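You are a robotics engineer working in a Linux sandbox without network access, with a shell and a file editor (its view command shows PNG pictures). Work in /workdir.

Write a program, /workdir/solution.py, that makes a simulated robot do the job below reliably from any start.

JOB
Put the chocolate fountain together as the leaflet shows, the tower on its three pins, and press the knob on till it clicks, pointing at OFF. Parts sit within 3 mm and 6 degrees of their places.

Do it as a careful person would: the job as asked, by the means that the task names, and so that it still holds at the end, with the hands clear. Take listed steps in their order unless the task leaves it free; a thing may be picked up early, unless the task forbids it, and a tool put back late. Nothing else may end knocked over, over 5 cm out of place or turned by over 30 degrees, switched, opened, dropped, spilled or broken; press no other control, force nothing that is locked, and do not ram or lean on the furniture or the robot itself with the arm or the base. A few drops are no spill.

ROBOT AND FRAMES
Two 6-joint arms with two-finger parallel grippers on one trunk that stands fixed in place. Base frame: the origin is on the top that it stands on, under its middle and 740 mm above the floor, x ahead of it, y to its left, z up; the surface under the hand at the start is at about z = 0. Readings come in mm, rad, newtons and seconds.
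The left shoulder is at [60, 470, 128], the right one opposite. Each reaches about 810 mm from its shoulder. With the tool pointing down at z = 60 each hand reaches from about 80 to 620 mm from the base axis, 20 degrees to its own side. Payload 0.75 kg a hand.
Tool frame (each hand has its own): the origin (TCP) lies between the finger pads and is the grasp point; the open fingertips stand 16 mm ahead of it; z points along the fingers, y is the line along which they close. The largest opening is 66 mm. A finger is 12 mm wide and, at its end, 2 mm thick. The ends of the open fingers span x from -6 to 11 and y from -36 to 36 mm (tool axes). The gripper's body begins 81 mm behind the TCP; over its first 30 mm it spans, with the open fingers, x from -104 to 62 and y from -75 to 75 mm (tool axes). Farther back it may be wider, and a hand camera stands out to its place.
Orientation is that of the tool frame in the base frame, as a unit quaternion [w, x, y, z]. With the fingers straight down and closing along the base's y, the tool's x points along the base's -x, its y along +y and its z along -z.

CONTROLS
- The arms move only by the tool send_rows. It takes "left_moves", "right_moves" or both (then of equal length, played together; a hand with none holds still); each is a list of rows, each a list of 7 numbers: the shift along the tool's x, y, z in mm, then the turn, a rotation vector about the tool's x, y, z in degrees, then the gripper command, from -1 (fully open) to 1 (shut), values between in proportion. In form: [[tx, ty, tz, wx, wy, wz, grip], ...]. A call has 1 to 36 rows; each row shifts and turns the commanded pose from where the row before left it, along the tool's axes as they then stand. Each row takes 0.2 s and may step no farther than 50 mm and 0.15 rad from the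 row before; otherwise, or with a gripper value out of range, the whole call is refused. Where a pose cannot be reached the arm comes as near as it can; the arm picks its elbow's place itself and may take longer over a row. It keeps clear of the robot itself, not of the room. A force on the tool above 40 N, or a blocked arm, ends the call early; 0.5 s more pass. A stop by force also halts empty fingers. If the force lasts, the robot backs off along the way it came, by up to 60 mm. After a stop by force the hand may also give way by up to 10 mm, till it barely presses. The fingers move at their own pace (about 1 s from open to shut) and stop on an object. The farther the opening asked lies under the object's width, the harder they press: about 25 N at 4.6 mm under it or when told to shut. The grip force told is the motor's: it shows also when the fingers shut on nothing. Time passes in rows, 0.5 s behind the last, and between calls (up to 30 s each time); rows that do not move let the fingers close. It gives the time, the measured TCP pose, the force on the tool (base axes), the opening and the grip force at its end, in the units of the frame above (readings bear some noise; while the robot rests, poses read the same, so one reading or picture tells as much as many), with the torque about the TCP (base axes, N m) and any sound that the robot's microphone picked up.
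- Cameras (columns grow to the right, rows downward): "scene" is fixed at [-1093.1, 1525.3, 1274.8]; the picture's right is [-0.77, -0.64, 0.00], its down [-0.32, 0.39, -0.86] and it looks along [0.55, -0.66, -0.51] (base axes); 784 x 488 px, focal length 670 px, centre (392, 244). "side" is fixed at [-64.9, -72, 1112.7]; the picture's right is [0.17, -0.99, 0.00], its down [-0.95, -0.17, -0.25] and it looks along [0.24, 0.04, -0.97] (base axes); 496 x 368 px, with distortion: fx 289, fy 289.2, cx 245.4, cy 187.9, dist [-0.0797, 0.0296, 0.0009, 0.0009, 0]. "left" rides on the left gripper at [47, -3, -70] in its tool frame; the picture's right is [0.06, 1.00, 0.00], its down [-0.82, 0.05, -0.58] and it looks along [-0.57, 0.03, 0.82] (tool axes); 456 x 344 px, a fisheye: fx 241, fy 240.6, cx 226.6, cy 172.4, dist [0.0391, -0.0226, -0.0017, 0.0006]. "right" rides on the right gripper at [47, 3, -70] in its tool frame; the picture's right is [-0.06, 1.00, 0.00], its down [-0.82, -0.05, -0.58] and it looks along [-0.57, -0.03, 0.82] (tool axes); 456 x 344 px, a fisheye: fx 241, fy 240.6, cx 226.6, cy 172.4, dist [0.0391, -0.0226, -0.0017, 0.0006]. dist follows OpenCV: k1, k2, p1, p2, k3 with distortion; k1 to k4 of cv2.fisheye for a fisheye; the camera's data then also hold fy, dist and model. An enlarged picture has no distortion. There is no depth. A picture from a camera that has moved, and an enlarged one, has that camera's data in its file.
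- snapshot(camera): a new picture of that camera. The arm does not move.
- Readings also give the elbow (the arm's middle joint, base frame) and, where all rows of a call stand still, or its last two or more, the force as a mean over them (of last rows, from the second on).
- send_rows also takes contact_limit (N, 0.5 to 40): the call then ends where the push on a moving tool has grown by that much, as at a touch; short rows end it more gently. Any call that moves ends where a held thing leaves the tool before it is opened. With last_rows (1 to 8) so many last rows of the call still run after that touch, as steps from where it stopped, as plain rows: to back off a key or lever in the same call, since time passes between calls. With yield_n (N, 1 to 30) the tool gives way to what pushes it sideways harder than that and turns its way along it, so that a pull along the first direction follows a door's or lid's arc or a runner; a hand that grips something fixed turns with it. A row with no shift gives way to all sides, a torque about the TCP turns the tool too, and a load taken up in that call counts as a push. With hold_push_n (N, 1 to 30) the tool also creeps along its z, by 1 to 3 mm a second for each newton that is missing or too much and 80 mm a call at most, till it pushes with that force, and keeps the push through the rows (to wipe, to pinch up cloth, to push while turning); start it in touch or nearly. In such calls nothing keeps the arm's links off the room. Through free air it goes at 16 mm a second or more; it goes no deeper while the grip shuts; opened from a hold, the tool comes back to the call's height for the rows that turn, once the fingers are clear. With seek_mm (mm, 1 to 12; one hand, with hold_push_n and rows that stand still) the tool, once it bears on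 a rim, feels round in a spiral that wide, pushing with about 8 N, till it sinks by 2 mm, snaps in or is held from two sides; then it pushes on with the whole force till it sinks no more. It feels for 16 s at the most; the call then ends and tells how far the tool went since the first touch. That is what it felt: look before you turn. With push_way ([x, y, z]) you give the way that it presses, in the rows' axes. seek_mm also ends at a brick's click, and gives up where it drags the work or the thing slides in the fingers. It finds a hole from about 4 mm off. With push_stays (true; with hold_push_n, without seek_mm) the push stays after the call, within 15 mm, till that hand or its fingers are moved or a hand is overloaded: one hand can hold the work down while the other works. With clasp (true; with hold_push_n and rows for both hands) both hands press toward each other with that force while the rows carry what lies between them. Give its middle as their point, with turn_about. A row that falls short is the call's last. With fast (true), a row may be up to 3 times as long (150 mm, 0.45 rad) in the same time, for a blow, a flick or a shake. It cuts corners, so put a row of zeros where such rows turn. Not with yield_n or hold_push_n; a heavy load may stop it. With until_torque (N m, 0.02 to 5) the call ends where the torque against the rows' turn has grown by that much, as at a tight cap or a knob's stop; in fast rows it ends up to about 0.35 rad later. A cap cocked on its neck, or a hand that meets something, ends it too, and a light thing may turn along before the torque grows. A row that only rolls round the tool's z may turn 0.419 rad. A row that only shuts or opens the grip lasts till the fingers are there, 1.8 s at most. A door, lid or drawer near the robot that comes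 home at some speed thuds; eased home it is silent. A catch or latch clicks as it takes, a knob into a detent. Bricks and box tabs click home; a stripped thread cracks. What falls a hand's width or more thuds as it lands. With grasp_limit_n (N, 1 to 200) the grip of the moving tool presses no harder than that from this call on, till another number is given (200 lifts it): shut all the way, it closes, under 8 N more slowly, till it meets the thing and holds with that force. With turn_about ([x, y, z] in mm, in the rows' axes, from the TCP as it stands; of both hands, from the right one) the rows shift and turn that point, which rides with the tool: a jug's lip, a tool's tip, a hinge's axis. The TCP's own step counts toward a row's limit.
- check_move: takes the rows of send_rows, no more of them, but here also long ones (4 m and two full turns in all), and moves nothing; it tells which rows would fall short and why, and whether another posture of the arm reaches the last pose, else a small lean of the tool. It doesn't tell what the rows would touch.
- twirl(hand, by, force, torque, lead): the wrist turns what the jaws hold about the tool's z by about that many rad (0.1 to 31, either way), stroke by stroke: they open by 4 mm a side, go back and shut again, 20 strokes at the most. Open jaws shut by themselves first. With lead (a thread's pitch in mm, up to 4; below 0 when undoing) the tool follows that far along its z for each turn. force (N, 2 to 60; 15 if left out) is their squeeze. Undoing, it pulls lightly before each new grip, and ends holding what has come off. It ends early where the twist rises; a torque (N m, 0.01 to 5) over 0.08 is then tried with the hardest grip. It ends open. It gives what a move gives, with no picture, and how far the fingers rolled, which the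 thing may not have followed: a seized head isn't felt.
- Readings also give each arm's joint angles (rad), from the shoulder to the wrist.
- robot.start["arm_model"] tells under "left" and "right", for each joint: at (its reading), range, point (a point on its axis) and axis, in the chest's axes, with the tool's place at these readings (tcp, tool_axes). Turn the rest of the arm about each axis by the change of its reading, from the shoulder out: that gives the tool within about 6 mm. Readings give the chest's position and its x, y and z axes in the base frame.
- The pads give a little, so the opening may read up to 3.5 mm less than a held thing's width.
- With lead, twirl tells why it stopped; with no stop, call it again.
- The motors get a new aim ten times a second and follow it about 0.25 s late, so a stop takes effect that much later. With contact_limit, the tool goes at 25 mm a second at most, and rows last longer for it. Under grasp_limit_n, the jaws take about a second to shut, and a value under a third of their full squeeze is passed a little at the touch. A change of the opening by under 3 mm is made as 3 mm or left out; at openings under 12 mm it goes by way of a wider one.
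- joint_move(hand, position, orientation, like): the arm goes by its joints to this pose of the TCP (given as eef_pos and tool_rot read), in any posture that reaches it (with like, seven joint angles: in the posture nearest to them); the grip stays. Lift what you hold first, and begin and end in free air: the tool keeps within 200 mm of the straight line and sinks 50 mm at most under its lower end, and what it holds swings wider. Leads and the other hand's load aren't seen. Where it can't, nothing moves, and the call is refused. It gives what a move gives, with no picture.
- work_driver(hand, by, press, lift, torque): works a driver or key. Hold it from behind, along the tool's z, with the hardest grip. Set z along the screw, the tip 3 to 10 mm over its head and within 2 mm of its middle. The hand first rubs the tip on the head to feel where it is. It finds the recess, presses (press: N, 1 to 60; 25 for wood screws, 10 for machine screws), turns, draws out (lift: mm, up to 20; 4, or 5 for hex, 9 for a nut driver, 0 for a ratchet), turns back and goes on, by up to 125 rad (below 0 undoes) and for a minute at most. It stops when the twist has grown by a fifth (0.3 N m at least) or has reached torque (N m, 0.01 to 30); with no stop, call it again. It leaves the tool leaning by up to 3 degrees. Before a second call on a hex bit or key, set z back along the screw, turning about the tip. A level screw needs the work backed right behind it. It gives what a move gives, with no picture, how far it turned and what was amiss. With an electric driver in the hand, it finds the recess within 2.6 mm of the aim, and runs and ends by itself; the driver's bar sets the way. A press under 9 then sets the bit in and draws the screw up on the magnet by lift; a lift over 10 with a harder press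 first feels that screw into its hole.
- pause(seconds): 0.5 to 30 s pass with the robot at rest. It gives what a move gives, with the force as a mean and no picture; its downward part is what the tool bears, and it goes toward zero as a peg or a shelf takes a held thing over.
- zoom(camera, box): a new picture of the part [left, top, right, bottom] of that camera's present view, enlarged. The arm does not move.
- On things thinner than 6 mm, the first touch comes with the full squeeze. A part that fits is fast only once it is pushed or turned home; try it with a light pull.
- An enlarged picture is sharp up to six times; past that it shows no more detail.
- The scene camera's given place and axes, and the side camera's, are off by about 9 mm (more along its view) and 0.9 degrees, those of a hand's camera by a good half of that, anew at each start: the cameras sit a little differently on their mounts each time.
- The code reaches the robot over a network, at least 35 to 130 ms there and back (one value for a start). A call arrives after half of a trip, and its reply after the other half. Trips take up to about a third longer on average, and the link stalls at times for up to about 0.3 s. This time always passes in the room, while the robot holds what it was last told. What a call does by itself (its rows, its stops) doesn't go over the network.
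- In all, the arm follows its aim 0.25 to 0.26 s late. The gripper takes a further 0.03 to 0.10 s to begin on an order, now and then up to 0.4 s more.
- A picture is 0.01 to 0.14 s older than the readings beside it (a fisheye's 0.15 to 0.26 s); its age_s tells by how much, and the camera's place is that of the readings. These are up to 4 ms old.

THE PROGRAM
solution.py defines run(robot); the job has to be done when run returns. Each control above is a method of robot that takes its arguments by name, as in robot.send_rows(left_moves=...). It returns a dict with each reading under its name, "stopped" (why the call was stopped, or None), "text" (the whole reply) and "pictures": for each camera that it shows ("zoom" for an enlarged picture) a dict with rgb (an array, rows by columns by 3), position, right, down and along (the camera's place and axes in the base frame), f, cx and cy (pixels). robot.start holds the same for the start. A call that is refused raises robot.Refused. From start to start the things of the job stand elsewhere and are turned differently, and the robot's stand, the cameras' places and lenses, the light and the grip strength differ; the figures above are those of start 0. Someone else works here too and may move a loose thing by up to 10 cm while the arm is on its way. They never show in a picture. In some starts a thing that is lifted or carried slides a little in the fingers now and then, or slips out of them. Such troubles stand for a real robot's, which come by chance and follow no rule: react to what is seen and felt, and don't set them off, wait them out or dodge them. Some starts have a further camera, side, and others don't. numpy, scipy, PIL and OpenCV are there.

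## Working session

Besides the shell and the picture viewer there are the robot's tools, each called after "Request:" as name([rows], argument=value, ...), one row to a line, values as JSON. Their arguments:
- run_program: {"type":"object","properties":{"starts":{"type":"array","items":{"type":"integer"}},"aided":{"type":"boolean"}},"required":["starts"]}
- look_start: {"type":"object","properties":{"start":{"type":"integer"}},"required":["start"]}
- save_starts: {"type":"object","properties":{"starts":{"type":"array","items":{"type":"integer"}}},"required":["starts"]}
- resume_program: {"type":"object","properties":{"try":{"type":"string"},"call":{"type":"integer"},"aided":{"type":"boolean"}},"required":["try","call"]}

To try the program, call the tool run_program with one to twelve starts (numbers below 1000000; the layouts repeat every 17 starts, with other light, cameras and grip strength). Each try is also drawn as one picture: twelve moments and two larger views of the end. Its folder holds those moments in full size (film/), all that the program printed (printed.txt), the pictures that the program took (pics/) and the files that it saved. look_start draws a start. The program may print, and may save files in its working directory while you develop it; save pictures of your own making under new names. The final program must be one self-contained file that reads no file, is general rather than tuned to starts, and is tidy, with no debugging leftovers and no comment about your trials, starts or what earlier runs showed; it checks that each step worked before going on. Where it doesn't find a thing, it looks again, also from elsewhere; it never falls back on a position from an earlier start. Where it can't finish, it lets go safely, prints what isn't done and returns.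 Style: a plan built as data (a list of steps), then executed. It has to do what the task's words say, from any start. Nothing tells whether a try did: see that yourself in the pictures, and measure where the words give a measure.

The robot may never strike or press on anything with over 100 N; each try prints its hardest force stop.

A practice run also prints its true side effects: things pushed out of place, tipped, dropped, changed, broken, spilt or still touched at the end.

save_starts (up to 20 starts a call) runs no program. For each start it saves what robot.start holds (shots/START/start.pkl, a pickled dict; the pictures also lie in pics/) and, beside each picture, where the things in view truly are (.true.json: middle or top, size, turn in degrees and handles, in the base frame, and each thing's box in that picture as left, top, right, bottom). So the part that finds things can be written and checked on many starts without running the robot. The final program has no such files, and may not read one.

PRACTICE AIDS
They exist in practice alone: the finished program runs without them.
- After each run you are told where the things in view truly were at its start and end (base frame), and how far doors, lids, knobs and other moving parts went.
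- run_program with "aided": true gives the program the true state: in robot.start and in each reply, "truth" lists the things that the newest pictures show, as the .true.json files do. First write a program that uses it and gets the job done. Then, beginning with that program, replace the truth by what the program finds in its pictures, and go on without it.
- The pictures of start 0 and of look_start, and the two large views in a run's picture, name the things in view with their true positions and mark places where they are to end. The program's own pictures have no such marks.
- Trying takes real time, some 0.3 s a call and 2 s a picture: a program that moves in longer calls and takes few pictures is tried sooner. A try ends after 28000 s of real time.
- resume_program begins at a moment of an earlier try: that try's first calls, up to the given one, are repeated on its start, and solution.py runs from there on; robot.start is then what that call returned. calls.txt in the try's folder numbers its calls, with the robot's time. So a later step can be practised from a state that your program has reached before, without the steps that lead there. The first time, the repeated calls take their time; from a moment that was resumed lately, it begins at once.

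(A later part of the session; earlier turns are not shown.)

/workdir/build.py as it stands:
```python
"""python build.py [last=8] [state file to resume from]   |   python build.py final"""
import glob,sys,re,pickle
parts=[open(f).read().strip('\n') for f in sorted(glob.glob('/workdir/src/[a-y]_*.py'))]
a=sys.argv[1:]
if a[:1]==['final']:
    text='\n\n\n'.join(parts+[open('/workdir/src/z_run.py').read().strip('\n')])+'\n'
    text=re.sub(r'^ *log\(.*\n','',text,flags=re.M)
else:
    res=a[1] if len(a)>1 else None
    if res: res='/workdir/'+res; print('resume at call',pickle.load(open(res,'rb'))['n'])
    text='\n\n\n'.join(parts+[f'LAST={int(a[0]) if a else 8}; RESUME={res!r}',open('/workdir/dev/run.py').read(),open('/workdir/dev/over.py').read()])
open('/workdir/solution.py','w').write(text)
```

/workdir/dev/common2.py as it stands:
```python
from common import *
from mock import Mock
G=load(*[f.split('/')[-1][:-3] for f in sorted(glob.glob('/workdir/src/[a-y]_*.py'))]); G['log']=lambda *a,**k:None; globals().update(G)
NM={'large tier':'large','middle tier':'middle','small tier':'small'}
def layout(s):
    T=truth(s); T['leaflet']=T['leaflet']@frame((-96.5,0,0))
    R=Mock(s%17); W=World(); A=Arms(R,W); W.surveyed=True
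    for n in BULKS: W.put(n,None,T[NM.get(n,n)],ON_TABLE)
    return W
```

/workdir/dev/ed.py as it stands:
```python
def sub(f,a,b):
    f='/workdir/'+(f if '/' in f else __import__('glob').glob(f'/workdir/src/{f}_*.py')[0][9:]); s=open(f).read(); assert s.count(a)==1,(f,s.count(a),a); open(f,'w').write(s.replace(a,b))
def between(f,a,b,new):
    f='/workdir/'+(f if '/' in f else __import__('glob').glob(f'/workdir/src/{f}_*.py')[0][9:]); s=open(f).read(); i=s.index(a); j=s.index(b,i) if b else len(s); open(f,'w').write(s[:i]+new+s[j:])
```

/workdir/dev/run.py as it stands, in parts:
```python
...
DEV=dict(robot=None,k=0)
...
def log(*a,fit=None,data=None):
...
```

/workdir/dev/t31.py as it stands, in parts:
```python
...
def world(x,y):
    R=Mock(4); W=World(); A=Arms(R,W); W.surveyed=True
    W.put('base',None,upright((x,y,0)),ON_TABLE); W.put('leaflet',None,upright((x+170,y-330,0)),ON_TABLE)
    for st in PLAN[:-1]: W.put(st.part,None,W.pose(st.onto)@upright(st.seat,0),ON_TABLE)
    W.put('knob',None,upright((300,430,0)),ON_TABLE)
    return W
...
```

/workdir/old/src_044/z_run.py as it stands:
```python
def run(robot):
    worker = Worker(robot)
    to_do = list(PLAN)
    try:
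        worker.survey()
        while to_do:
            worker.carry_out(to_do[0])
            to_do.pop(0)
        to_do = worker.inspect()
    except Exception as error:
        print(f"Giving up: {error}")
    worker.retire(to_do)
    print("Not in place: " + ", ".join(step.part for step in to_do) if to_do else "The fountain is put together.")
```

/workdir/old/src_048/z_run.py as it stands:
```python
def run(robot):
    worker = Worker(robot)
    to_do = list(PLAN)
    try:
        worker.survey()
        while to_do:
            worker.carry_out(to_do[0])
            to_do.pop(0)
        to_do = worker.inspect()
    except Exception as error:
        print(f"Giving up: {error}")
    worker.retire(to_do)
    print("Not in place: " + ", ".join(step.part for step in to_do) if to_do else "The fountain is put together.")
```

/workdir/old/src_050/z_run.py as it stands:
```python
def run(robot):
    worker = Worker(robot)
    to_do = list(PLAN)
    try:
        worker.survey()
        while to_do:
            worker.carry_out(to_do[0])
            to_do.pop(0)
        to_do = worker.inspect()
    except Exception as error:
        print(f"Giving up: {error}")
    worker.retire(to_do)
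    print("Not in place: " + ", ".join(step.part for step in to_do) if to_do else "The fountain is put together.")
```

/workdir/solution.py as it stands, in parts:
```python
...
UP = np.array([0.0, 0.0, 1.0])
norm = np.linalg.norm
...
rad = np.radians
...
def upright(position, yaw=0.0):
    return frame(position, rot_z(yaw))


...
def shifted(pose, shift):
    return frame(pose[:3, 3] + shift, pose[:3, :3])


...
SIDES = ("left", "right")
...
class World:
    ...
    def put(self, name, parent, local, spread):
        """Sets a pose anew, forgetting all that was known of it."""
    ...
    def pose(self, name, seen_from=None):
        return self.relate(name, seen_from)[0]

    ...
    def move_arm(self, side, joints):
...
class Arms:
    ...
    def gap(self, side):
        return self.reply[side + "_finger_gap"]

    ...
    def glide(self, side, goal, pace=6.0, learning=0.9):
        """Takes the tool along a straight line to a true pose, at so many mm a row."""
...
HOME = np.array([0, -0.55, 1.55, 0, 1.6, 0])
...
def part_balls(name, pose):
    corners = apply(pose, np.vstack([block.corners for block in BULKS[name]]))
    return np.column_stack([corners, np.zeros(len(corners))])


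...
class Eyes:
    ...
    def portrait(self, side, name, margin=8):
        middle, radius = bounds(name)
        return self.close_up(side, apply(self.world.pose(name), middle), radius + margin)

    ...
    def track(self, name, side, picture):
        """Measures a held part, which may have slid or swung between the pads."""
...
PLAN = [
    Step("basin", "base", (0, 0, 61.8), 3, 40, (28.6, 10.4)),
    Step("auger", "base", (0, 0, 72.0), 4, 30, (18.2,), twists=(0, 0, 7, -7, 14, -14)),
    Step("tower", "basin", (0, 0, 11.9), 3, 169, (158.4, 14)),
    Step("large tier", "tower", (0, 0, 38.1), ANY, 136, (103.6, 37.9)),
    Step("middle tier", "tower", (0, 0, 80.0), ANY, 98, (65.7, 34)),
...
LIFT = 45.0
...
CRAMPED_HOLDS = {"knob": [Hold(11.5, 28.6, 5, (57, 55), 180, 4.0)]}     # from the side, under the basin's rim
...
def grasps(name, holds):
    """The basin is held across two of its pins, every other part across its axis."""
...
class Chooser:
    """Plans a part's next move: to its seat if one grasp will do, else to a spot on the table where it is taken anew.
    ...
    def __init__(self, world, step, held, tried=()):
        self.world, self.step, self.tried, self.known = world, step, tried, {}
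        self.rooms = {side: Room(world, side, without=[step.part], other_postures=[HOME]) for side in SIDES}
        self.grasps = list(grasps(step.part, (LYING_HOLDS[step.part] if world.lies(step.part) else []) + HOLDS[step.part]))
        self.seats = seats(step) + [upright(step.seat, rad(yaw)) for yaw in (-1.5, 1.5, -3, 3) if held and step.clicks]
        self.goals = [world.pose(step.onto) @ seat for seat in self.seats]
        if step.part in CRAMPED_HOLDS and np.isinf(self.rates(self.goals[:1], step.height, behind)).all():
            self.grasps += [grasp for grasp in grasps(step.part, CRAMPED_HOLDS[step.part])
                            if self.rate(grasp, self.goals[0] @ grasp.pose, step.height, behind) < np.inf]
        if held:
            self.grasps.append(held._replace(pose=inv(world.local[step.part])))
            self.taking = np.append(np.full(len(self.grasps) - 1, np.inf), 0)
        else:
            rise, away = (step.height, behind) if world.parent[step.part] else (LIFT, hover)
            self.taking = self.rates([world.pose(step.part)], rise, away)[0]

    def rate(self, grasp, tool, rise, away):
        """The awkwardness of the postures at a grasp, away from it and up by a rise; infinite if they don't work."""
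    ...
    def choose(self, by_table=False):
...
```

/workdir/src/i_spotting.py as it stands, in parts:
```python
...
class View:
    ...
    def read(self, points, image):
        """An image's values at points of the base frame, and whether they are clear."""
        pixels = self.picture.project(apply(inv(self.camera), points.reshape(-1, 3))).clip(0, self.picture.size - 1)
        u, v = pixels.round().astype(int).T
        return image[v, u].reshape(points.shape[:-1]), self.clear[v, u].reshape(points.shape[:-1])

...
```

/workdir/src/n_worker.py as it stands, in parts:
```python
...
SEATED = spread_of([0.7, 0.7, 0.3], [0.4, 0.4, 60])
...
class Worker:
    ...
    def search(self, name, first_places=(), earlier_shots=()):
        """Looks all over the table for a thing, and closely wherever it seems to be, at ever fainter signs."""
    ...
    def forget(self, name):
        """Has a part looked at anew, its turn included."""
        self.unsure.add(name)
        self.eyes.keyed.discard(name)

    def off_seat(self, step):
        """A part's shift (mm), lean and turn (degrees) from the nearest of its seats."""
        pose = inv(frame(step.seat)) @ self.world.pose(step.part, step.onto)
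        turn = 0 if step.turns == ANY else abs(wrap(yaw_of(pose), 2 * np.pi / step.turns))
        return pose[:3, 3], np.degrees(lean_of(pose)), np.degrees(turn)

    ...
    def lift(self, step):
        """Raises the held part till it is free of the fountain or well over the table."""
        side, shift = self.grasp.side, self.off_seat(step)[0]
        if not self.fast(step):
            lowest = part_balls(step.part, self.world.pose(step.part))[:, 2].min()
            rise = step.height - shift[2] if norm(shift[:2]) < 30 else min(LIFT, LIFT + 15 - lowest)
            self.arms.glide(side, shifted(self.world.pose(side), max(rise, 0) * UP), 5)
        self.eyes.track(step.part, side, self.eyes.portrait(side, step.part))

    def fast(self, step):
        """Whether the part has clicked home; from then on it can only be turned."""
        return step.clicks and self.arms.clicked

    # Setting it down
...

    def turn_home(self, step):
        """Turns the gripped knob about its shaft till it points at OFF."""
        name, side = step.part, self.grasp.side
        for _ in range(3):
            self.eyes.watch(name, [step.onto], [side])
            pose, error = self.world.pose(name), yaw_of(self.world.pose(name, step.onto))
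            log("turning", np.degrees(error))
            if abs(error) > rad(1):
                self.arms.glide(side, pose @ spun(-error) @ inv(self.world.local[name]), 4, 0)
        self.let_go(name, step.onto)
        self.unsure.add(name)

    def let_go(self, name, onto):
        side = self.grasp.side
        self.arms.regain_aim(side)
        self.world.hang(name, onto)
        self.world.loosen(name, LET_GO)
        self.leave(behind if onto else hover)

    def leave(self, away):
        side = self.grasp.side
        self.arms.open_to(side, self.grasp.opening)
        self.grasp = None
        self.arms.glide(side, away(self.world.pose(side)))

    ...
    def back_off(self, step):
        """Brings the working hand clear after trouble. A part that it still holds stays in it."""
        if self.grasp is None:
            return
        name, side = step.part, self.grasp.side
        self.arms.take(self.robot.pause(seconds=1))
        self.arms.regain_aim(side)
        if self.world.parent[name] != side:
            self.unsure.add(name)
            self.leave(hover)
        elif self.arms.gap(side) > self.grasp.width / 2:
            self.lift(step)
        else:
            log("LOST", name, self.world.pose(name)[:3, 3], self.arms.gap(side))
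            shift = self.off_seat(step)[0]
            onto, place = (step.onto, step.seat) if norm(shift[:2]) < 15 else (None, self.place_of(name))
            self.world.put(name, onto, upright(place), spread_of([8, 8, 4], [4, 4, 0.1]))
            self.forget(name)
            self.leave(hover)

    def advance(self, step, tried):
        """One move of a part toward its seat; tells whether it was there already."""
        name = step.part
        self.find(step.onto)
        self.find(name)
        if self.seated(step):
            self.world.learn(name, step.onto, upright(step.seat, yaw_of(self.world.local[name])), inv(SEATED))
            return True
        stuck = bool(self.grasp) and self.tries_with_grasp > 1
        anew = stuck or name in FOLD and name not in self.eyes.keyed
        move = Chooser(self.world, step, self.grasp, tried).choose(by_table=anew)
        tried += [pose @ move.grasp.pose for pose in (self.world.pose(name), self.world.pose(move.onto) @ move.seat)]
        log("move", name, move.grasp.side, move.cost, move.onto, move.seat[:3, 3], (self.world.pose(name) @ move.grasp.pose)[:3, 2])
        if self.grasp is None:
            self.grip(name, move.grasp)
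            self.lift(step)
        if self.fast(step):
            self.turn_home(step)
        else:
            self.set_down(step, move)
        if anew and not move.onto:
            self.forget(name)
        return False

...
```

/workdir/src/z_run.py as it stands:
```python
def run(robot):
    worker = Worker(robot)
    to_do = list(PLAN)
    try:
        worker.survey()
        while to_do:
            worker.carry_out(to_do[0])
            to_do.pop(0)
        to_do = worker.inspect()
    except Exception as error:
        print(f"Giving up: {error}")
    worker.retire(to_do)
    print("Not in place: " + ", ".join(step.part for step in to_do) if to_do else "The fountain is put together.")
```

View /workdir/v/k649b.png

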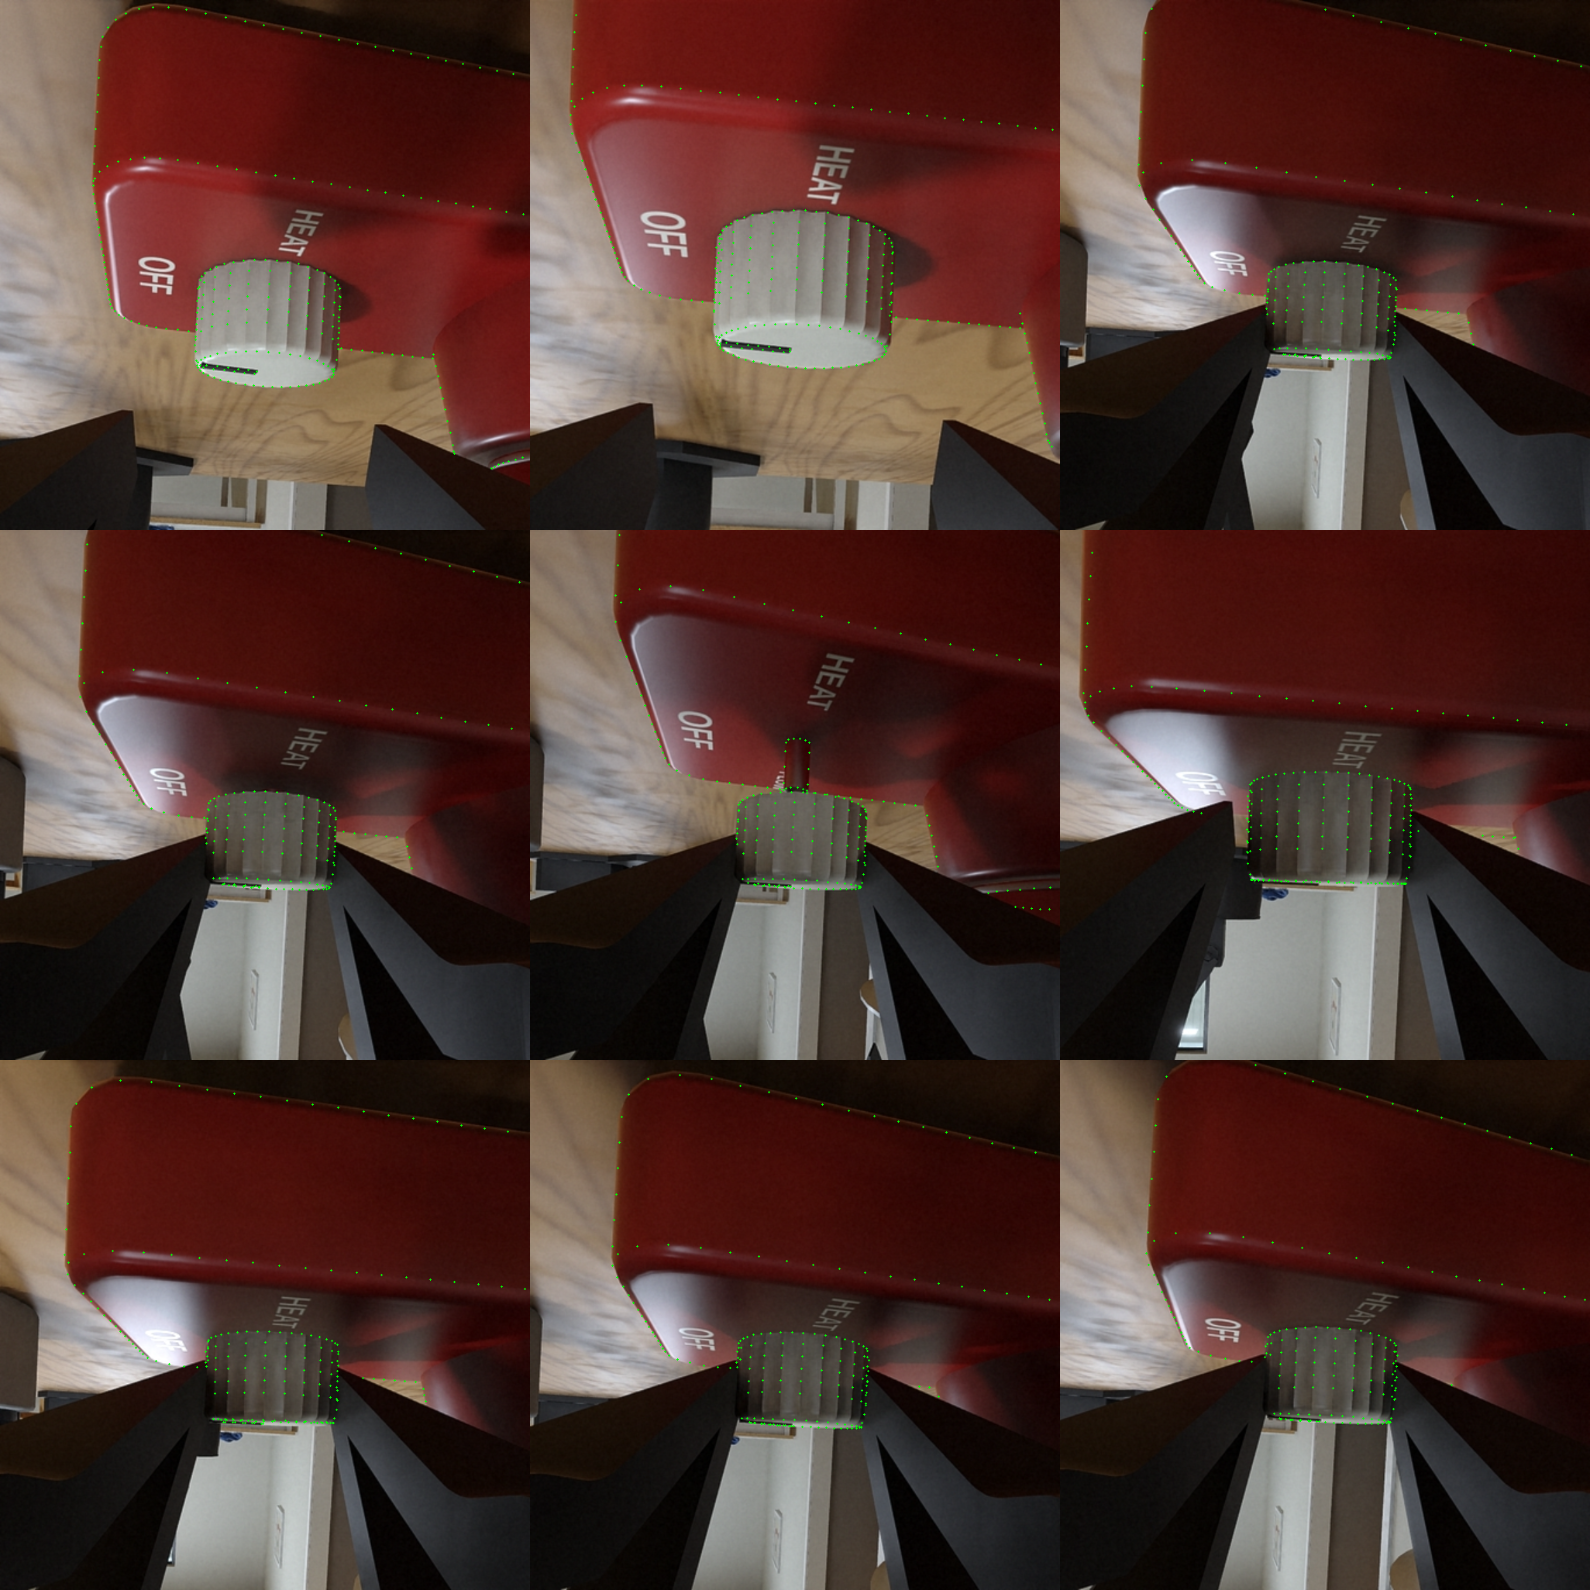

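```bash
cd /workdir; python - <<'E'
import glob,re
for f in sorted(glob.glob('runs/*/log.txt')):
    L=open(f).read().splitlines(); run=f.split('/')[1]; s=int(run.split('start')[1])
    if int(run[:3])<25: continue
    for i,l in enumerate(L):
        if "'heard': 'snap'" in l:
            looks=[x for x in L[:i] if ' look ' in x]
            n0=int(looks[-1].split()[0]) if looks else -1
            after=[x for x in L[i:] if ' look ' in x][:1]
            g=lambda x: re.search(r'\[(.*)\]',x).group(1).split()
            mv=[x for x in L[:i] if ' move knob' in x][-1]
            try: print(run,s%17,'pushes',int(l.split()[0])-n0,'before',g(looks[-1]),'after',g(after[0])[3:],mv[mv.rfind('['):])
            except Exception as e: print(run,s%17,'-',[x for x in L[i:] if 'measure knob' in x][0][-60:],mv[mv.rfind('['):])
E
```

```text
025_start222 1 pushes 1 before ['0.14', '-0.36', '0.61', '-0.31', '-0.04', '0.48'] after ['-1.81', '0.13', '1.52'] [-0.08 -0.14 -0.99]
025_start224 3 pushes 3 before ['-0.04', '-0.5', '0.52', '0.79', '0.09', '0.39'] after ['0.26', '0.05', '-5.65'] [ 0.01 -0.82 -0.57]
026_start224 3 pushes 3 before ['-0.37', '-0.65', '0.39', '0.61', '-0.06', '0.18'] after ['0.39', '-0.15', '-4.54'] [ 0.02 -0.82 -0.58]
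027_start224 3 pushes 1 before ['0.32', '-0.99', '0.39', '0.17', '-0.1', '-0.16'] after ['1.46', '-0.33', '-1.71'] [ 0.01 -0.82 -0.57]
028_start234 13 pushes 1 before ['0.28', '-0.05', '0.67', '-0.07', '0.32', '0.28'] after ['-2.66', '-0.63', '0.88'] [ 0.01  0.26 -0.97]
028_start235 14 pushes 1 before ['-0.09', '-0.6', '0.92', '-0.27', '-0.42', '-0.13'] after ['-0.88', '-0.68', '0.12'] [ 0.01 -0.42 -0.91]
028_start236 15 pushes 1 before ['-0.15', '-0.2', '9.63', '2.82', '5.17', '-0.3'] after ['1.54', '4.01', '-0.45'] [ 0.21 -0.54 -0.82]
028_start237 16 pushes 1 before ['0.29', '-0.32', '0.83', '-0.13', '-0.11', '0.11'] after ['-0.52', '0.81', '0.48'] [ 0.16 -0.39 -0.91]
028_start241 3 pushes 1 before ['-0.44', '-0.42', '0.66', '0.35', '0.12', '-0.41'] after ['1.49', '-0.09', '-1.97'] [ 0.01 -0.82 -0.57]
029_start300 11 pushes 1 before ['-0.07', '-0.32', '0.66', '-0.11', '0.06', '0.21'] after ['-0.89', '0.96', '0.22'] [ 0.17 -0.39 -0.91]
029_start301 12 pushes 1 before ['-0.51', '-0.19', '1.46', '1.33', '5.92', '-1.23'] after ['-1.75', '0.55', '-1.'] [ 0.09  0.01 -1.  ]
029_start302 13 pushes 1 before ['0.02', '-0.33', '0.53', '0.14', '0.02', '0.17'] after ['-3.62', '-0.36', '0.66'] [ 0.    0.26 -0.97]
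029_start303 14 pushes 1 before ['0.43', '-0.3', '0.57', '0.21', '-0.1', '-0.08'] after ['-0.98', '0.22', '-0.12'] [ 0.22 -0.37 -0.9 ]
029_start304 15 pushes 1 before ['0.', '-0.53', '0.8', '-0.41', '0.07', '0.25'] after ['-0.69', '1.3', '0.61'] [ 0.08 -0.41 -0.91]
029_start305 16 pushes 1 before ['-0.33', '-0.01', '0.6', '0.05', '-0.06', '-0.24'] after ['-0.92', '0.83', '-0.18'] [ 0.15 -0.38 -0.91]
029_start306 0 pushes 1 before ['-0.02', '-0.54', '0.76', '-0.09', '0.11', '0.37'] after ['-0.85', '1.06', '0.96'] [-0.02 -0.42 -0.91]
029_start307 1 pushes 1 before ['0.26', '-0.31', '0.57', '-0.18', '-0.02', '0.14'] after ['-1.66', '0.22', '1.08'] [-0.07 -0.14 -0.99]
029_start308 2 pushes 1 before ['0.48', '0.1', '0.07', '-2.08', '0.44', '-1.23'] after ['-2.33', '0.64', '-1.13'] [ 0.17  0.03 -0.98]
029_start311 5 pushes 1 before ['0.55', '-0.39', '1.14', '0.15', '-0.34', '0.29'] after ['-2.2', '-0.35', '0.56'] [ 0.14  0.1  -0.99]
030_start309 3 pushes 1 before ['0.51', '-0.65', '0.66', '-0.14', '0.21', '0.45'] after ['1.29', '-0.5', '-0.48'] [ 0.43  0.7  -0.57]
030_start310 4 pushes 1 before ['0.3', '-0.14', '0.4', '-0.12', '0.23', '0.3'] after ['-0.55', '1.31', '0.75'] [-0.09 -0.41 -0.91]
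030_start312 6 pushes 1 before ['0.11', '-0.09', '0.75', '-0.23', '-0.4', '-0.19'] after ['-1.75', '0.5', '-0.17'] [ 0.14  0.22 -0.97]
030_start313 7 pushes 1 before ['0.2', '-0.17', '0.67', '-0.17', '-0.13', '0.04'] after ['-3.64', '-0.5', '0.59'] [-0.1   0.23 -0.97]
030_start315 9 pushes 1 before ['0.3', '-0.36', '0.55', '0.02', '-2.24', '-0.54'] after ['-2.74', '-0.52', '-0.3'] [-0.25 -0.05 -0.97]
030_start320 14 pushes 1 before ['0.09', '-0.4', '0.74', '-0.23', '0.15', '0.13'] after ['-0.96', '0.75', '0.12'] [ 0.01 -0.43 -0.91]
031_start310 4 pushes 1 before ['0.25', '-0.35', '0.59', '-0.21', '0.07', '0.54'] after ['-1.05', '0.72', '2.73'] [-0.09 -0.41 -0.91]
031_start314 8 pushes 1 before ['0.18', '0.3', '1.05', '-0.13', '-0.17', '-0.37'] after ['-2.01', '0.26', '2.25'] [-0.26  0.03 -0.96]
031_start316 10 pushes 1 before ['-0.16', '0.04', '0.6', '-0.41', '-0.04', '0.04'] after ['-2.63', '-0.12', '0.48'] [-0.15  0.09 -0.99]
031_start320 14 pushes 1 before ['0.07', '-0.23', '0.58', '0.04', '-0.16', '-0.1'] after ['-0.94', '0.14', '-0.47'] [ 0.22 -0.36 -0.91]
035_start428 3 pushes 1 before ['0.58', '-1.11', '1.12', '-0.', '-0.33', '0.31'] after ['0.98', '-0.38', '-0.16'] [ 0.03 -0.82 -0.57]
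035_start445 3 pushes 1 before ['0.65', '-0.95', '0.75', '-0.01', '-0.35', '-0.18'] after ['1.24', '-0.23', '-0.88'] [ 0.37  0.74 -0.56]
035_start462 3 pushes 1 before ['-0.18', '-0.52', '0.58', '0.', '0.14', '-0.51'] after ['1.14', '-0.02', '-1.77'] [ 0.01 -0.82 -0.58]
035_start479 3 pushes 1 before ['-0.11', '-0.48', '0.92', '0.71', '0.14', '0.02'] after ['1.17', '-0.04', '-0.76'] [ 0.43  0.7  -0.57]
035_start496 3 pushes 1 before ['0.26', '-0.49', '0.54', '-0.19', '0.3', '1.49'] after ['1.44', '-0.29', '0.98'] [-0.   -0.82 -0.58]
036_start418 10 pushes 1 before ['-0.25', '0.26', '1.03', '-0.', '-0.37', '-0.09'] after ['-1.51', '-0.', '1.16'] [-0.15  0.09 -0.99]
036_start419 11 pushes 1 before ['0.27', '-0.4', '0.71', '-0.53', '0.13', '0.11'] after ['-0.5', '0.91', '2.77'] [ 0.1  -0.41 -0.91]
036_start420 12 pushes 1 before ['0.13', '-0.34', '0.88', '-0.16', '-0.02', '0.05'] after ['-1.09', '1.1', '2.4'] [ 0.21 -0.37 -0.91]
037_start417 9 pushes 1 before ['0.31', '-0.13', '0.73', '0.09', '0.34', '0.22'] after ['-1.35', '0.31', '0.97'] [-0.25 -0.01 -0.97]
037_start418 10 pushes 1 before ['0.18', '-0.21', '0.4', '-0.1', '-0.23', '0.38'] after ['-1.48', '-0.23', '1.54'] [-0.08 -0.16 -0.98]
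037_start420 12 pushes 1 before ['-0.11', '-0.03', '0.54', '-0.03', '-0.06', '0.29'] after ['-0.89', '0.85', '1.41'] [ 0.22 -0.38 -0.9 ]
037_start421 13 pushes 1 before ['0.27', '-0.27', '0.55', '-0.1', '0.4', '0.53'] after ['-1.26', '0.15', '-2.22'] [ 0.    0.26 -0.97]
038_start513 3 pushes 1 before ['-0.36', '-0.45', '0.67', '-0.56', '0.31', '-0.2'] after ['1.13', '-0.24', '-0.59'] [-0.   -0.82 -0.57]
038_start530 3 pushes 1 before ['0.51', '-0.23', '0.82', '0.06', '0.05', '0.19'] after ['1.23', '-0.27', '-0.82'] [ 0.14 -0.81 -0.57]
038_start547 3 pushes 2 before ['-0.04', '-0.54', '0.68', '0.09', '-0.28', '-0.96'] after ['1.33', '0.03', '-2.21'] [ 0.01 -0.82 -0.57]
041_start530 3 pushes 3 before ['0.17', '0.27', '0.7', '0.06', '0.04', '-0.24'] after ['0.94', '-0.46', '-3.38'] [-0.03 -0.83 -0.55]
041_start581 3 pushes 1 before ['-0.08', '-0.26', '0.65', '-0.1', '-0.15', '-14.92'] after ['1.55', '0.1', '-15.41'] [ 0.14 -0.79 -0.6 ]
046_start564 3 pushes 1 before ['-0.2', '-0.45', '0.63', '0.08', '0.09', '0.34'] after ['1.14', '-0.07', '-0.61'] [ 0.11 -0.82 -0.57]
047_start609 14 pushes 1 before ['0.09', '-0.45', '0.66', '-0.14', '-0.17', '-0.24'] after ['-0.67', '0.89', '2.12'] [ 0.03  0.42 -0.91]
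```

```bash
cd /workdir/dev && python - <<'E'
from ed import *
sub('n','''        if not self.fast(step):
            lowest = part_balls(step.part, self.world.pose(step.part))[:, 2].min()
            rise = step.height - shift[2] if norm(shift[:2]) < 30 else min(LIFT, LIFT + 15 - lowest)
            self.arms.glide(side, shifted(self.world.pose(side), max(rise, 0) * UP), 5)
        self.eyes.track(step.part, side, self.eyes.portrait(side, step.part))

    def fast(self, step):
        """Whether the part has clicked home; from then on it can only be turned."""
        return step.clicks and self.arms.clicked
''','''        lowest = part_balls(step.part, self.world.pose(step.part))[:, 2].min()
        rise = step.height - shift[2] if norm(shift[:2]) < 30 else min(LIFT, LIFT + 15 - lowest)
        self.arms.glide(side, shifted(self.world.pose(side), max(rise, 0) * UP), 5)
        self.eyes.track(step.part, side, self.eyes.portrait(side, step.part))
''')
s=open('/workdir/src/n_worker.py').read()
a,b=s.index('    def turn_home'),s.index('    def let_go')
open('/workdir/src/n_worker.py','w').write(s[:a]+s[b:])
sub('n','''        if self.fast(step):
            self.turn_home(step)
        else:
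            self.set_down(step, move)
''','''        self.set_down(step, move)
''')
sub('n','''        """Brings the working hand clear after trouble. A part that it still holds stays in it."""''',
 '''        """Brings the working hand clear after trouble. A part that it still holds stays in it, unless it has clicked home."""''')
sub('n','''        elif self.arms.gap(side) > self.grasp.width / 2:
            self.lift(step)
        else:
            log(''','''        elif self.arms.gap(side) < self.grasp.width / 2:
            log(''')
sub('n','''            self.forget(name)
            self.leave(hover)

''','''            self.forget(name)
            self.leave(hover)
        elif step.clicks and self.arms.clicked:
            self.unsure.add(name)
            self.let_go(name, step.onto)
        else:
            self.lift(step)

''')
sub('m','''            self.grasps += [grasp for grasp in grasps(step.part, CRAMPED_HOLDS[step.part])
                            if self.rate(grasp, self.goals[0] @ grasp.pose, step.height, behind) < np.inf]
''','''            cramped = self.goals[:1] + [world.pose(step.part)] * (world.parent[step.part] == step.onto)
            self.grasps += [grasp for grasp in grasps(step.part, CRAMPED_HOLDS[step.part])
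                            if any(self.rate(grasp, pose @ grasp.pose, step.height, behind) < np.inf for pose in cramped)]
''')
E
cat > t54.py <<'E'
from common2 import *
import time
for lay in (3,0,1,5):
  for err in (-15,-8,-5,5,8,15):
    W=layout(lay)
    for st in PLAN: W.put(st.part,st.onto,upright(st.seat,rad(err)*st.clicks),SEATED)
    for h in SIDES: W.move_arm(h,HOME.copy())
    t=time.time()
    try:
        m=Chooser(W,PLAN[-1],None).choose(); print(lay,err,round(m.cost,1),m.onto,m.grasp.side,(W.pose('knob')@m.grasp.pose)[:3,2].round(2),round(time.time()-t,1))
    except Trouble as e: print(lay,err,e)
E
OMP_NUM_THREADS=1 python t54.py
cat > over_knob.py <<'E'
PLAN[:]=[PLAN[0],PLAN[-1]]
_seats=seats; ERR=[-6,-5,-7,7,15,-10][int(os.getcwd()[-1])%6] if os.getcwd()[-1].isdigit() else [-6,-5,-7,7,15,-10][os.urandom(1)[0]%6]
def seats(step):
    return [upright(step.seat,rad(ERR))] if step.clicks and not DEV.get('once') else _seats(step)
_press=Worker.press
def press(self,side):
    _press(self,side); print('clicked; planted error',0 if DEV.get('once') else ERR); DEV['once']=True
Worker.press=press
_let=Worker.set_down
def set_down(self,step,move):
    _let(self,step,move)
    if step.clicks: print('set down',move.onto,np.hstack(self.off_seat(step)).round(1))
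Worker.set_down=set_down
E
cd ..; cp dev/over_knob.py dev/over.py; python build.py 2; : > dev/over.py; tail -16 solution.py | head -3
```

```text
3 -15 23.5 None left [ 0.1  -0.81 -0.57] 2.5
3 -8 23.5 None left [ 0.11 -0.81 -0.57] 2.1
3 -5 14.3 base left [ 0.07 -0.84 -0.54] 1.1
3 5 14.4 base left [ 0.16 -0.82 -0.54] 1.2
3 8 23.5 None left [ 0.11 -0.81 -0.57] 2.2
3 15 23.5 None left [ 0.1  -0.81 -0.57] 2.7
0 -15 4.6 base left [ 0.25 -0.07 -0.97] 0.9
0 -8 4.4 base left [ 0.25 -0.08 -0.97] 0.9
0 -5 4.5 base left [ 0.25 -0.07 -0.97] 0.9
0 5 4.3 base left [ 0.25 -0.07 -0.97] 0.9
0 8 4.4 base left [ 0.25 -0.05 -0.97] 0.9
0 15 4.5 base left [ 0.26 -0.02 -0.97] 0.9
1 -15 7.0 base left [ 0.17 -0.04 -0.98] 0.7
1 -8 6.7 base left [ 0.17 -0.05 -0.98] 0.7
1 -5 6.7 base left [ 0.17 -0.04 -0.98] 0.7
1 5 6.7 base left [ 0.17 -0.04 -0.98] 0.7
1 8 6.9 base left [ 0.17 -0.04 -0.98] 0.7
1 15 7.2 base left [ 0.17 -0.02 -0.98] 0.7
5 -15 2.8 base left [ 0.38 -0.18 -0.91] 0.9
5 -8 2.7 base left [ 0.37 -0.2  -0.91] 0.9
5 -5 2.7 base left [ 0.38 -0.18 -0.91] 0.9
5 5 2.8 base left [ 0.41 -0.11 -0.91] 0.9
5 8 2.9 base left [ 0.41 -0.09 -0.91] 0.9
5 15 2.9 base left [ 0.42 -0.04 -0.91] 0.9
```

Request:
run_program(starts=[666,683,700,717,734,657,663,664])

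```text
start 666: the program ran to its end; ended at 770 s after 322 calls; force stops 5, the hardest at 49 N; side effects: fountain base tipped; picture: runs/055_start666/film.png
truly, at the start (base frame, mm): fountain basin middle [191.0, 312.0, 17.0], turned 172.0 degrees; fountain auger middle [356.0, 250.0, 92.0], turned -70.0 degrees; fountain tower middle [448.0, 374.0, 83.0], turned 73.0 degrees; large fountain tier middle [144.0, -57.0, 19.0], turned 173.0 degrees; middle fountain tier middle [289.0, -104.0, 17.0], turned -77.0 degrees; small fountain tier middle [-6.0, -144.0, 15.0], turned 162.0 degrees; fountain crown middle [116.0, -331.0, 14.0], turned 98.0 degrees; fountain knob middle [47.0, 212.0, 9.0], turned 50.0 degrees; auger stand middle [356.0, 250.0, 13.0], turned -70.0 degrees; leaflet middle [514.0, -267.0, 133.0], turned -87.0 degrees; fountain base middle [223.0, 100.0, 45.0], turned -90.0 degrees
truly, at the end (base frame, mm): fountain basin middle [400.0, 179.0, 17.0], turned 86.0 degrees; fountain auger middle [493.0, 307.0, 18.0], turned -80.0 degrees; fountain tower middle [459.0, 386.0, 83.0], turned 65.0 degrees; large fountain tier middle [144.0, -57.0, 19.0], turned 173.0 degrees; middle fountain tier middle [289.0, -104.0, 17.0], turned -77.0 degrees; small fountain tier middle [-6.0, -144.0, 15.0], turned 162.0 degrees; fountain crown middle [116.0, -331.0, 14.0], turned 98.0 degrees; fountain knob middle [336.0, 311.0, 9.0], turned -68.0 degrees; fountain base middle [236.0, 383.0, 54.0], turned 36.0 degrees; leaflet middle [514.0, -267.0, 133.0], turned -87.0 degrees
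set down None [185.5 370.5 -32.6   0.9   0. ]
clicked; planted error -6
set down base [ 0.1 -1.  -1.2  0.9  6.9]
set down None [184.1 372.4 -28.8   0.6   9.8]
set down None [358.1 123.7 -20.5  18.1 147.4]
knob: the left arm stopped short: stopped in row 9 (left hand): the force on the tool passed its limit at 40 N (the readings are from after the stop); the commanded pose is now the measured one
knob: the knob is not where it was
knob: the left arm stopped short: stopped in row 13 (left hand): the force on the tool passed its limit at 45 N (the readings are from after the stop); the commanded pose is now the measured one
set down None [148.1 301.8 -29.3   1.2  21.3]
knob: the left arm stopped short: stopped in row 7 (left hand): the force on the tool passed its limit at 40 N (the readings are from after the stop); the commanded pose is now the measured one
knob: the knob is not where it was
knob: the left arm stopped short: stopped in row 7 (left hand): the force on the tool passed its limit at 49 N (the readings are from after the stop); the commanded pose is now the measured one
knob: the left arm stopped short: stopped in row 10 (left hand): the force on the tool passed its limit at 46 N (the readings are from after the stop); the commanded pose is now the measured one
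<run_path>.Trouble: the knob does not come to its place
NOT DONE ['knob']

start 683: the program ran to its end; ended at 843 s after 429 calls; force stops 0; side effects: none; picture: runs/055_start683/film.png
truly, at the start (base frame, mm): fountain basin middle [191.0, 312.0, 17.0], turned 172.0 degrees; fountain auger middle [356.0, 250.0, 92.0], turned -70.0 degrees; fountain tower middle [448.0, 374.0, 83.0], turned 73.0 degrees; large fountain tier middle [144.0, -57.0, 19.0], turned 173.0 degrees; middle fountain tier middle [289.0, -104.0, 17.0], turned -77.0 degrees; small fountain tier middle [-6.0, -144.0, 15.0], turned 162.0 degrees; fountain crown middle [116.0, -331.0, 14.0], turned 98.0 degrees; fountain knob middle [47.0, 212.0, 9.0], turned 50.0 degrees; auger stand middle [356.0, 250.0, 13.0], turned -70.0 degrees; leaflet middle [514.0, -267.0, 133.0], turned -87.0 degrees; fountain base middle [223.0, 100.0, 45.0], turned -90.0 degrees
truly, at the end (base frame, mm): fountain basin middle [260.0, 102.0, 79.0], turned 161.0 degrees; fountain auger middle [356.0, 250.0, 92.0], turned -70.0 degrees; fountain tower middle [448.0, 374.0, 83.0], turned 73.0 degrees; large fountain tier middle [144.0, -57.0, 19.0], turned 173.0 degrees; middle fountain tier middle [289.0, -104.0, 17.0], turned -77.0 degrees; small fountain tier middle [-6.0, -144.0, 15.0], turned 162.0 degrees; fountain crown middle [116.0, -331.0, 14.0], turned 98.0 degrees; fountain knob middle [148.0, 106.0, 39.0], turned -91.0 degrees; leaflet middle [514.0, -267.0, 133.0], turned -87.0 degrees
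set down None [220.  371.4 -32.8   0.1   5.1]
knob: the knob does not click
knob: the knob does not click
set down None [150.4 337.3 -32.3   0.4  20.6]
knob: the knob does not click
set down None [114.4 268.1 -31.7   0.4   9.7]
knob: the knob does not click
set down None [358.6 127.  -31.9   0.5  70.4]
clicked; planted error 7
set down base [ 0.4  0.  -0.8  1.3 15.4]
set down None [150.1 337.6 -32.4   0.6  50.5]
clicked; planted error 0
set down base [ 0.   0.7 -0.7  1.5  1.3]

start 700: the program ran to its end; ended at 752 s after 316 calls; force stops 0; side effects: fountain base tipped; picture: runs/055_start700/film.png
truly, at the start (base frame, mm): fountain basin middle [191.0, 312.0, 17.0], turned 172.0 degrees; fountain auger middle [356.0, 250.0, 92.0], turned -70.0 degrees; fountain tower middle [448.0, 374.0, 83.0], turned 73.0 degrees; large fountain tier middle [144.0, -57.0, 19.0], turned 173.0 degrees; middle fountain tier middle [289.0, -104.0, 17.0], turned -77.0 degrees; small fountain tier middle [-6.0, -144.0, 15.0], turned 162.0 degrees; fountain crown middle [116.0, -331.0, 14.0], turned 98.0 degrees; fountain knob middle [47.0, 212.0, 9.0], turned 50.0 degrees; auger stand middle [356.0, 250.0, 13.0], turned -70.0 degrees; leaflet middle [514.0, -267.0, 133.0], turned -87.0 degrees; fountain base middle [223.0, 100.0, 45.0], turned -90.0 degrees
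truly, at the end (base frame, mm): fountain basin middle [404.0, 120.0, 17.0], turned 88.0 degrees; fountain auger middle [438.0, 259.0, 91.0], turned -44.0 degrees; fountain tower middle [448.0, 374.0, 83.0], turned 73.0 degrees; large fountain tier middle [144.0, -57.0, 19.0], turned 173.0 degrees; middle fountain tier middle [289.0, -104.0, 17.0], turned -77.0 degrees; small fountain tier middle [-6.0, -144.0, 15.0], turned 162.0 degrees; fountain crown middle [116.0, -331.0, 14.0], turned 98.0 degrees; fountain knob middle [334.0, 473.0, 9.0], turned -91.0 degrees; fountain base middle [342.0, 262.0, 31.0], turned -12.0 degrees; leaflet middle [514.0, -267.0, 133.0], turned -87.0 degrees
basin: the left arm stopped short: stopped in row 11 (left hand): the held thing left the tool; the commanded pose is now the measured one
basin: the left arm stopped short: stopped in row 7 (left hand): the held thing left the tool; the commanded pose is now the measured one
set down None [187.6 373.1 -32.7   0.8   0.5]
clicked; planted error -6
set down base [ 0.3 -0.4 -0.9  1.2  6.3]
set down None [185.4 374.  -28.4   0.6  10.4]
set down None [151.4 304.7 -28.9   2.8  19.5]
knob: the knob and the base are not seen together
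LookupError: the base is not to be found
set down None [185.6 372.9 -29.2   0.6   1.5]
NOT DONE ['knob']

start 717: the program ran to its end; ended at 608 s after 265 calls; force stops 0; side effects: none; picture: runs/055_start717/film.png
truly, at the start (base frame, mm): fountain basin middle [191.0, 312.0, 17.0], turned 172.0 degrees; fountain auger middle [356.0, 250.0, 92.0], turned -70.0 degrees; fountain tower middle [448.0, 374.0, 83.0], turned 73.0 degrees; large fountain tier middle [144.0, -57.0, 19.0], turned 173.0 degrees; middle fountain tier middle [289.0, -104.0, 17.0], turned -77.0 degrees; small fountain tier middle [-6.0, -144.0, 15.0], turned 162.0 degrees; fountain crown middle [116.0, -331.0, 14.0], turned 98.0 degrees; fountain knob middle [47.0, 212.0, 9.0], turned 50.0 degrees; leaflet middle [514.0, -267.0, 133.0], turned -87.0 degrees; fountain base middle [223.0, 100.0, 45.0], turned -90.0 degrees; auger stand middle [356.0, 250.0, 13.0], turned -70.0 degrees
truly, at the end (base frame, mm): fountain basin middle [312.0, 156.0, 87.0], turned -174.0 degrees; fountain auger middle [371.0, 271.0, 93.0], turned -52.0 degrees; fountain tower middle [448.0, 374.0, 83.0], turned 73.0 degrees; large fountain tier middle [144.0, -57.0, 19.0], turned 173.0 degrees; middle fountain tier middle [289.0, -104.0, 17.0], turned -77.0 degrees; small fountain tier middle [-6.0, -144.0, 15.0], turned 162.0 degrees; fountain crown middle [116.0, -331.0, 14.0], turned 98.0 degrees; fountain knob middle [334.0, 473.0, 9.0], turned -91.0 degrees; leaflet middle [514.0, -267.0, 133.0], turned -87.0 degrees
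basin: the left arm stopped short: stopped in row 12 (left hand): the held thing left the tool; the commanded pose is now the measured one
set down None [220.1 369.9 -32.    0.4   3.8]
clicked; planted error -5
set down base [ 0.2 -0.5 -1.   0.9  6.9]
set down None [148.7 337.8 -30.3   0.1  10.7]
knob: the knob and the base are not seen together
LookupError: the base is not to be found
set down None [185.4 372.5 -29.5   0.4   0.5]
NOT DONE ['knob']

start 734: the program ran to its end; ended at 772 s after 380 calls; force stops 0; side effects: none; picture: runs/055_start734/film.png
truly, at the start (base frame, mm): fountain basin middle [191.0, 312.0, 17.0], turned 172.0 degrees; fountain auger middle [356.0, 250.0, 92.0], turned -70.0 degrees; fountain tower middle [448.0, 374.0, 83.0], turned 73.0 degrees; large fountain tier middle [144.0, -57.0, 19.0], turned 173.0 degrees; middle fountain tier middle [289.0, -104.0, 17.0], turned -77.0 degrees; small fountain tier middle [-6.0, -144.0, 15.0], turned 162.0 degrees; fountain crown middle [116.0, -331.0, 14.0], turned 98.0 degrees; fountain knob middle [47.0, 212.0, 9.0], turned 50.0 degrees; auger stand middle [356.0, 250.0, 13.0], turned -70.0 degrees; leaflet middle [514.0, -267.0, 133.0], turned -87.0 degrees; fountain base middle [223.0, 100.0, 45.0], turned -90.0 degrees
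truly, at the end (base frame, mm): fountain basin middle [261.0, 100.0, 79.0], turned 150.0 degrees; fountain auger middle [356.0, 250.0, 92.0], turned -70.0 degrees; fountain tower middle [448.0, 374.0, 83.0], turned 73.0 degrees; large fountain tier middle [144.0, -57.0, 19.0], turned 173.0 degrees; middle fountain tier middle [289.0, -104.0, 17.0], turned -77.0 degrees; small fountain tier middle [-6.0, -144.0, 15.0], turned 162.0 degrees; fountain crown middle [116.0, -331.0, 14.0], turned 98.0 degrees; fountain knob middle [149.0, 100.0, 39.0], turned -92.0 degrees; leaflet middle [514.0, -267.0, 133.0], turned -87.0 degrees
set down None [218.8 372.5 -31.6   1.1  10.2]
knob: the left arm cannot reach along its line
knob: the knob does not click
set down None [ 44.3 196.9 -27.9   2.3  52.3]
clicked; planted error 15
set down base [ 0.4 -0.3 -0.9  1.3 14.8]
set down None [148.4 339.4 -27.7   0.6   0. ]
knob: the knob does not click
knob: the knob does not click
set down None [112.9 269.6 -28.2   0.6  29.8]
clicked; planted error 0
set down base [ 0.  -0.3 -0.4  0.9  3.2]

start 657: the program ran to its end; ended at 238 s after 113 calls; force stops 0; side effects: none; picture: runs/055_start657/film.png
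truly, at the start (base frame, mm): fountain basin middle [353.0, 436.0, 17.0], turned 93.0 degrees; fountain auger middle [575.0, 174.0, 92.0], turned -65.0 degrees; fountain tower middle [532.0, 444.0, 83.0], turned 22.0 degrees; large fountain tier middle [298.0, -44.0, 19.0], turned -85.0 degrees; middle fountain tier middle [440.0, -4.0, 17.0], turned -169.0 degrees; small fountain tier middle [267.0, -209.0, 15.0], turned -152.0 degrees; fountain crown middle [472.0, -125.0, 14.0], turned -167.0 degrees; fountain knob middle [213.0, 264.0, 9.0], turned -136.0 degrees; fountain base middle [373.0, 150.0, 45.0], turned -90.0 degrees; auger stand middle [575.0, 174.0, 13.0], turned -65.0 degrees; leaflet middle [632.0, -205.0, 133.0], turned -87.0 degrees
truly, at the end (base frame, mm): fountain basin middle [410.0, 150.0, 79.0], turned 30.0 degrees; fountain auger middle [575.0, 174.0, 92.0], turned -65.0 degrees; fountain tower middle [532.0, 444.0, 83.0], turned 22.0 degrees; large fountain tier middle [298.0, -44.0, 19.0], turned -85.0 degrees; middle fountain tier middle [440.0, -4.0, 17.0], turned -169.0 degrees; small fountain tier middle [267.0, -209.0, 15.0], turned -152.0 degrees; fountain crown middle [472.0, -125.0, 14.0], turned -167.0 degrees; fountain knob middle [298.0, 150.0, 39.0], turned -95.0 degrees
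clicked; planted error -5
set down base [-0.3  0.  -0.6  0.7  3.3]

start 663: the program ran to its end; ended at 398 s after 200 calls; force stops 0; side effects: none; picture: runs/055_start663/film.png
truly, at the start (base frame, mm): fountain basin middle [373.0, 396.0, 17.0], turned -70.0 degrees; fountain auger middle [445.0, 225.0, 92.0], turned -90.0 degrees; fountain tower middle [553.0, 165.0, 83.0], turned 122.0 degrees; large fountain tier middle [159.0, -112.0, 19.0], turned -93.0 degrees; middle fountain tier middle [405.0, -104.0, 17.0], turned -99.0 degrees; small fountain tier middle [326.0, -229.0, 15.0], turned 85.0 degrees; fountain crown middle [73.0, -240.0, 14.0], turned -112.0 degrees; fountain knob middle [188.0, 212.0, 9.0], turned -153.0 degrees; fountain base middle [323.0, 100.0, 45.0], turned -90.0 degrees; leaflet middle [606.0, -175.0, 133.0], turned -86.0 degrees; auger stand middle [445.0, 225.0, 13.0], turned -90.0 degrees
truly, at the end (base frame, mm): fountain basin middle [356.0, 101.0, 79.0], turned -92.0 degrees; fountain auger middle [445.0, 225.0, 92.0], turned -90.0 degrees; fountain tower middle [553.0, 165.0, 83.0], turned 122.0 degrees; large fountain tier middle [159.0, -112.0, 19.0], turned -93.0 degrees; middle fountain tier middle [405.0, -104.0, 17.0], turned -99.0 degrees; small fountain tier middle [326.0, -229.0, 15.0], turned 85.0 degrees; fountain crown middle [73.0, -240.0, 14.0], turned -112.0 degrees; fountain knob middle [244.0, 105.0, 39.0], turned -92.0 degrees
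clicked; planted error 7
set down base [-0.  -0.2 -0.6  2.1  9. ]
knob: the left arm cannot reach along its line
clicked; planted error 0
set down base [-0.2  0.2 -0.9  2.7  0.8]

start 664: the program ran to its end; ended at 392 s after 183 calls; force stops 0; side effects: none; picture: runs/055_start664/film.png
truly, at the start (base frame, mm): fountain basin middle [305.0, 447.0, 17.0], turned 149.0 degrees; fountain auger middle [395.0, 275.0, 92.0], turned -90.0 degrees; fountain tower middle [531.0, 248.0, 83.0], turned -102.0 degrees; large fountain tier middle [174.0, -37.0, 19.0], turned 173.0 degrees; middle fountain tier middle [327.0, -35.0, 17.0], turned -108.0 degrees; small fountain tier middle [96.0, -179.0, 15.0], turned -150.0 degrees; fountain crown middle [381.0, -180.0, 14.0], turned 70.0 degrees; fountain knob middle [66.0, 162.0, 9.0], turned -27.0 degrees; leaflet middle [558.0, -95.0, 133.0], turned -92.0 degrees; fountain base middle [273.0, 150.0, 45.0], turned -90.0 degrees; auger stand middle [395.0, 275.0, 13.0], turned -90.0 degrees
truly, at the end (base frame, mm): fountain basin middle [309.0, 151.0, 79.0], turned 149.0 degrees; fountain auger middle [395.0, 275.0, 92.0], turned -90.0 degrees; fountain tower middle [531.0, 248.0, 83.0], turned -102.0 degrees; large fountain tier middle [174.0, -37.0, 19.0], turned 173.0 degrees; middle fountain tier middle [327.0, -35.0, 17.0], turned -108.0 degrees; small fountain tier middle [96.0, -179.0, 15.0], turned -150.0 degrees; fountain crown middle [381.0, -180.0, 14.0], turned 70.0 degrees; fountain knob middle [197.0, 152.0, 39.0], turned -87.0 degrees
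set down None [277.4 322.3 -32.1   2.9 168.7]
clicked; planted error 15
set down base [ 0.  -0.3 -0.5  2.5 17.9]
clicked; planted error 0
set down base [-2.1  0.4  1.7 12.4  2.5]
```

```bash
cd /workdir; python build.py final; awk 'length>130' solution.py; ls runs | tail -9
```

```text
054_start649
055_start657
055_start663
055_start664
055_start666
055_start683
055_start700
055_start717
055_start734
```

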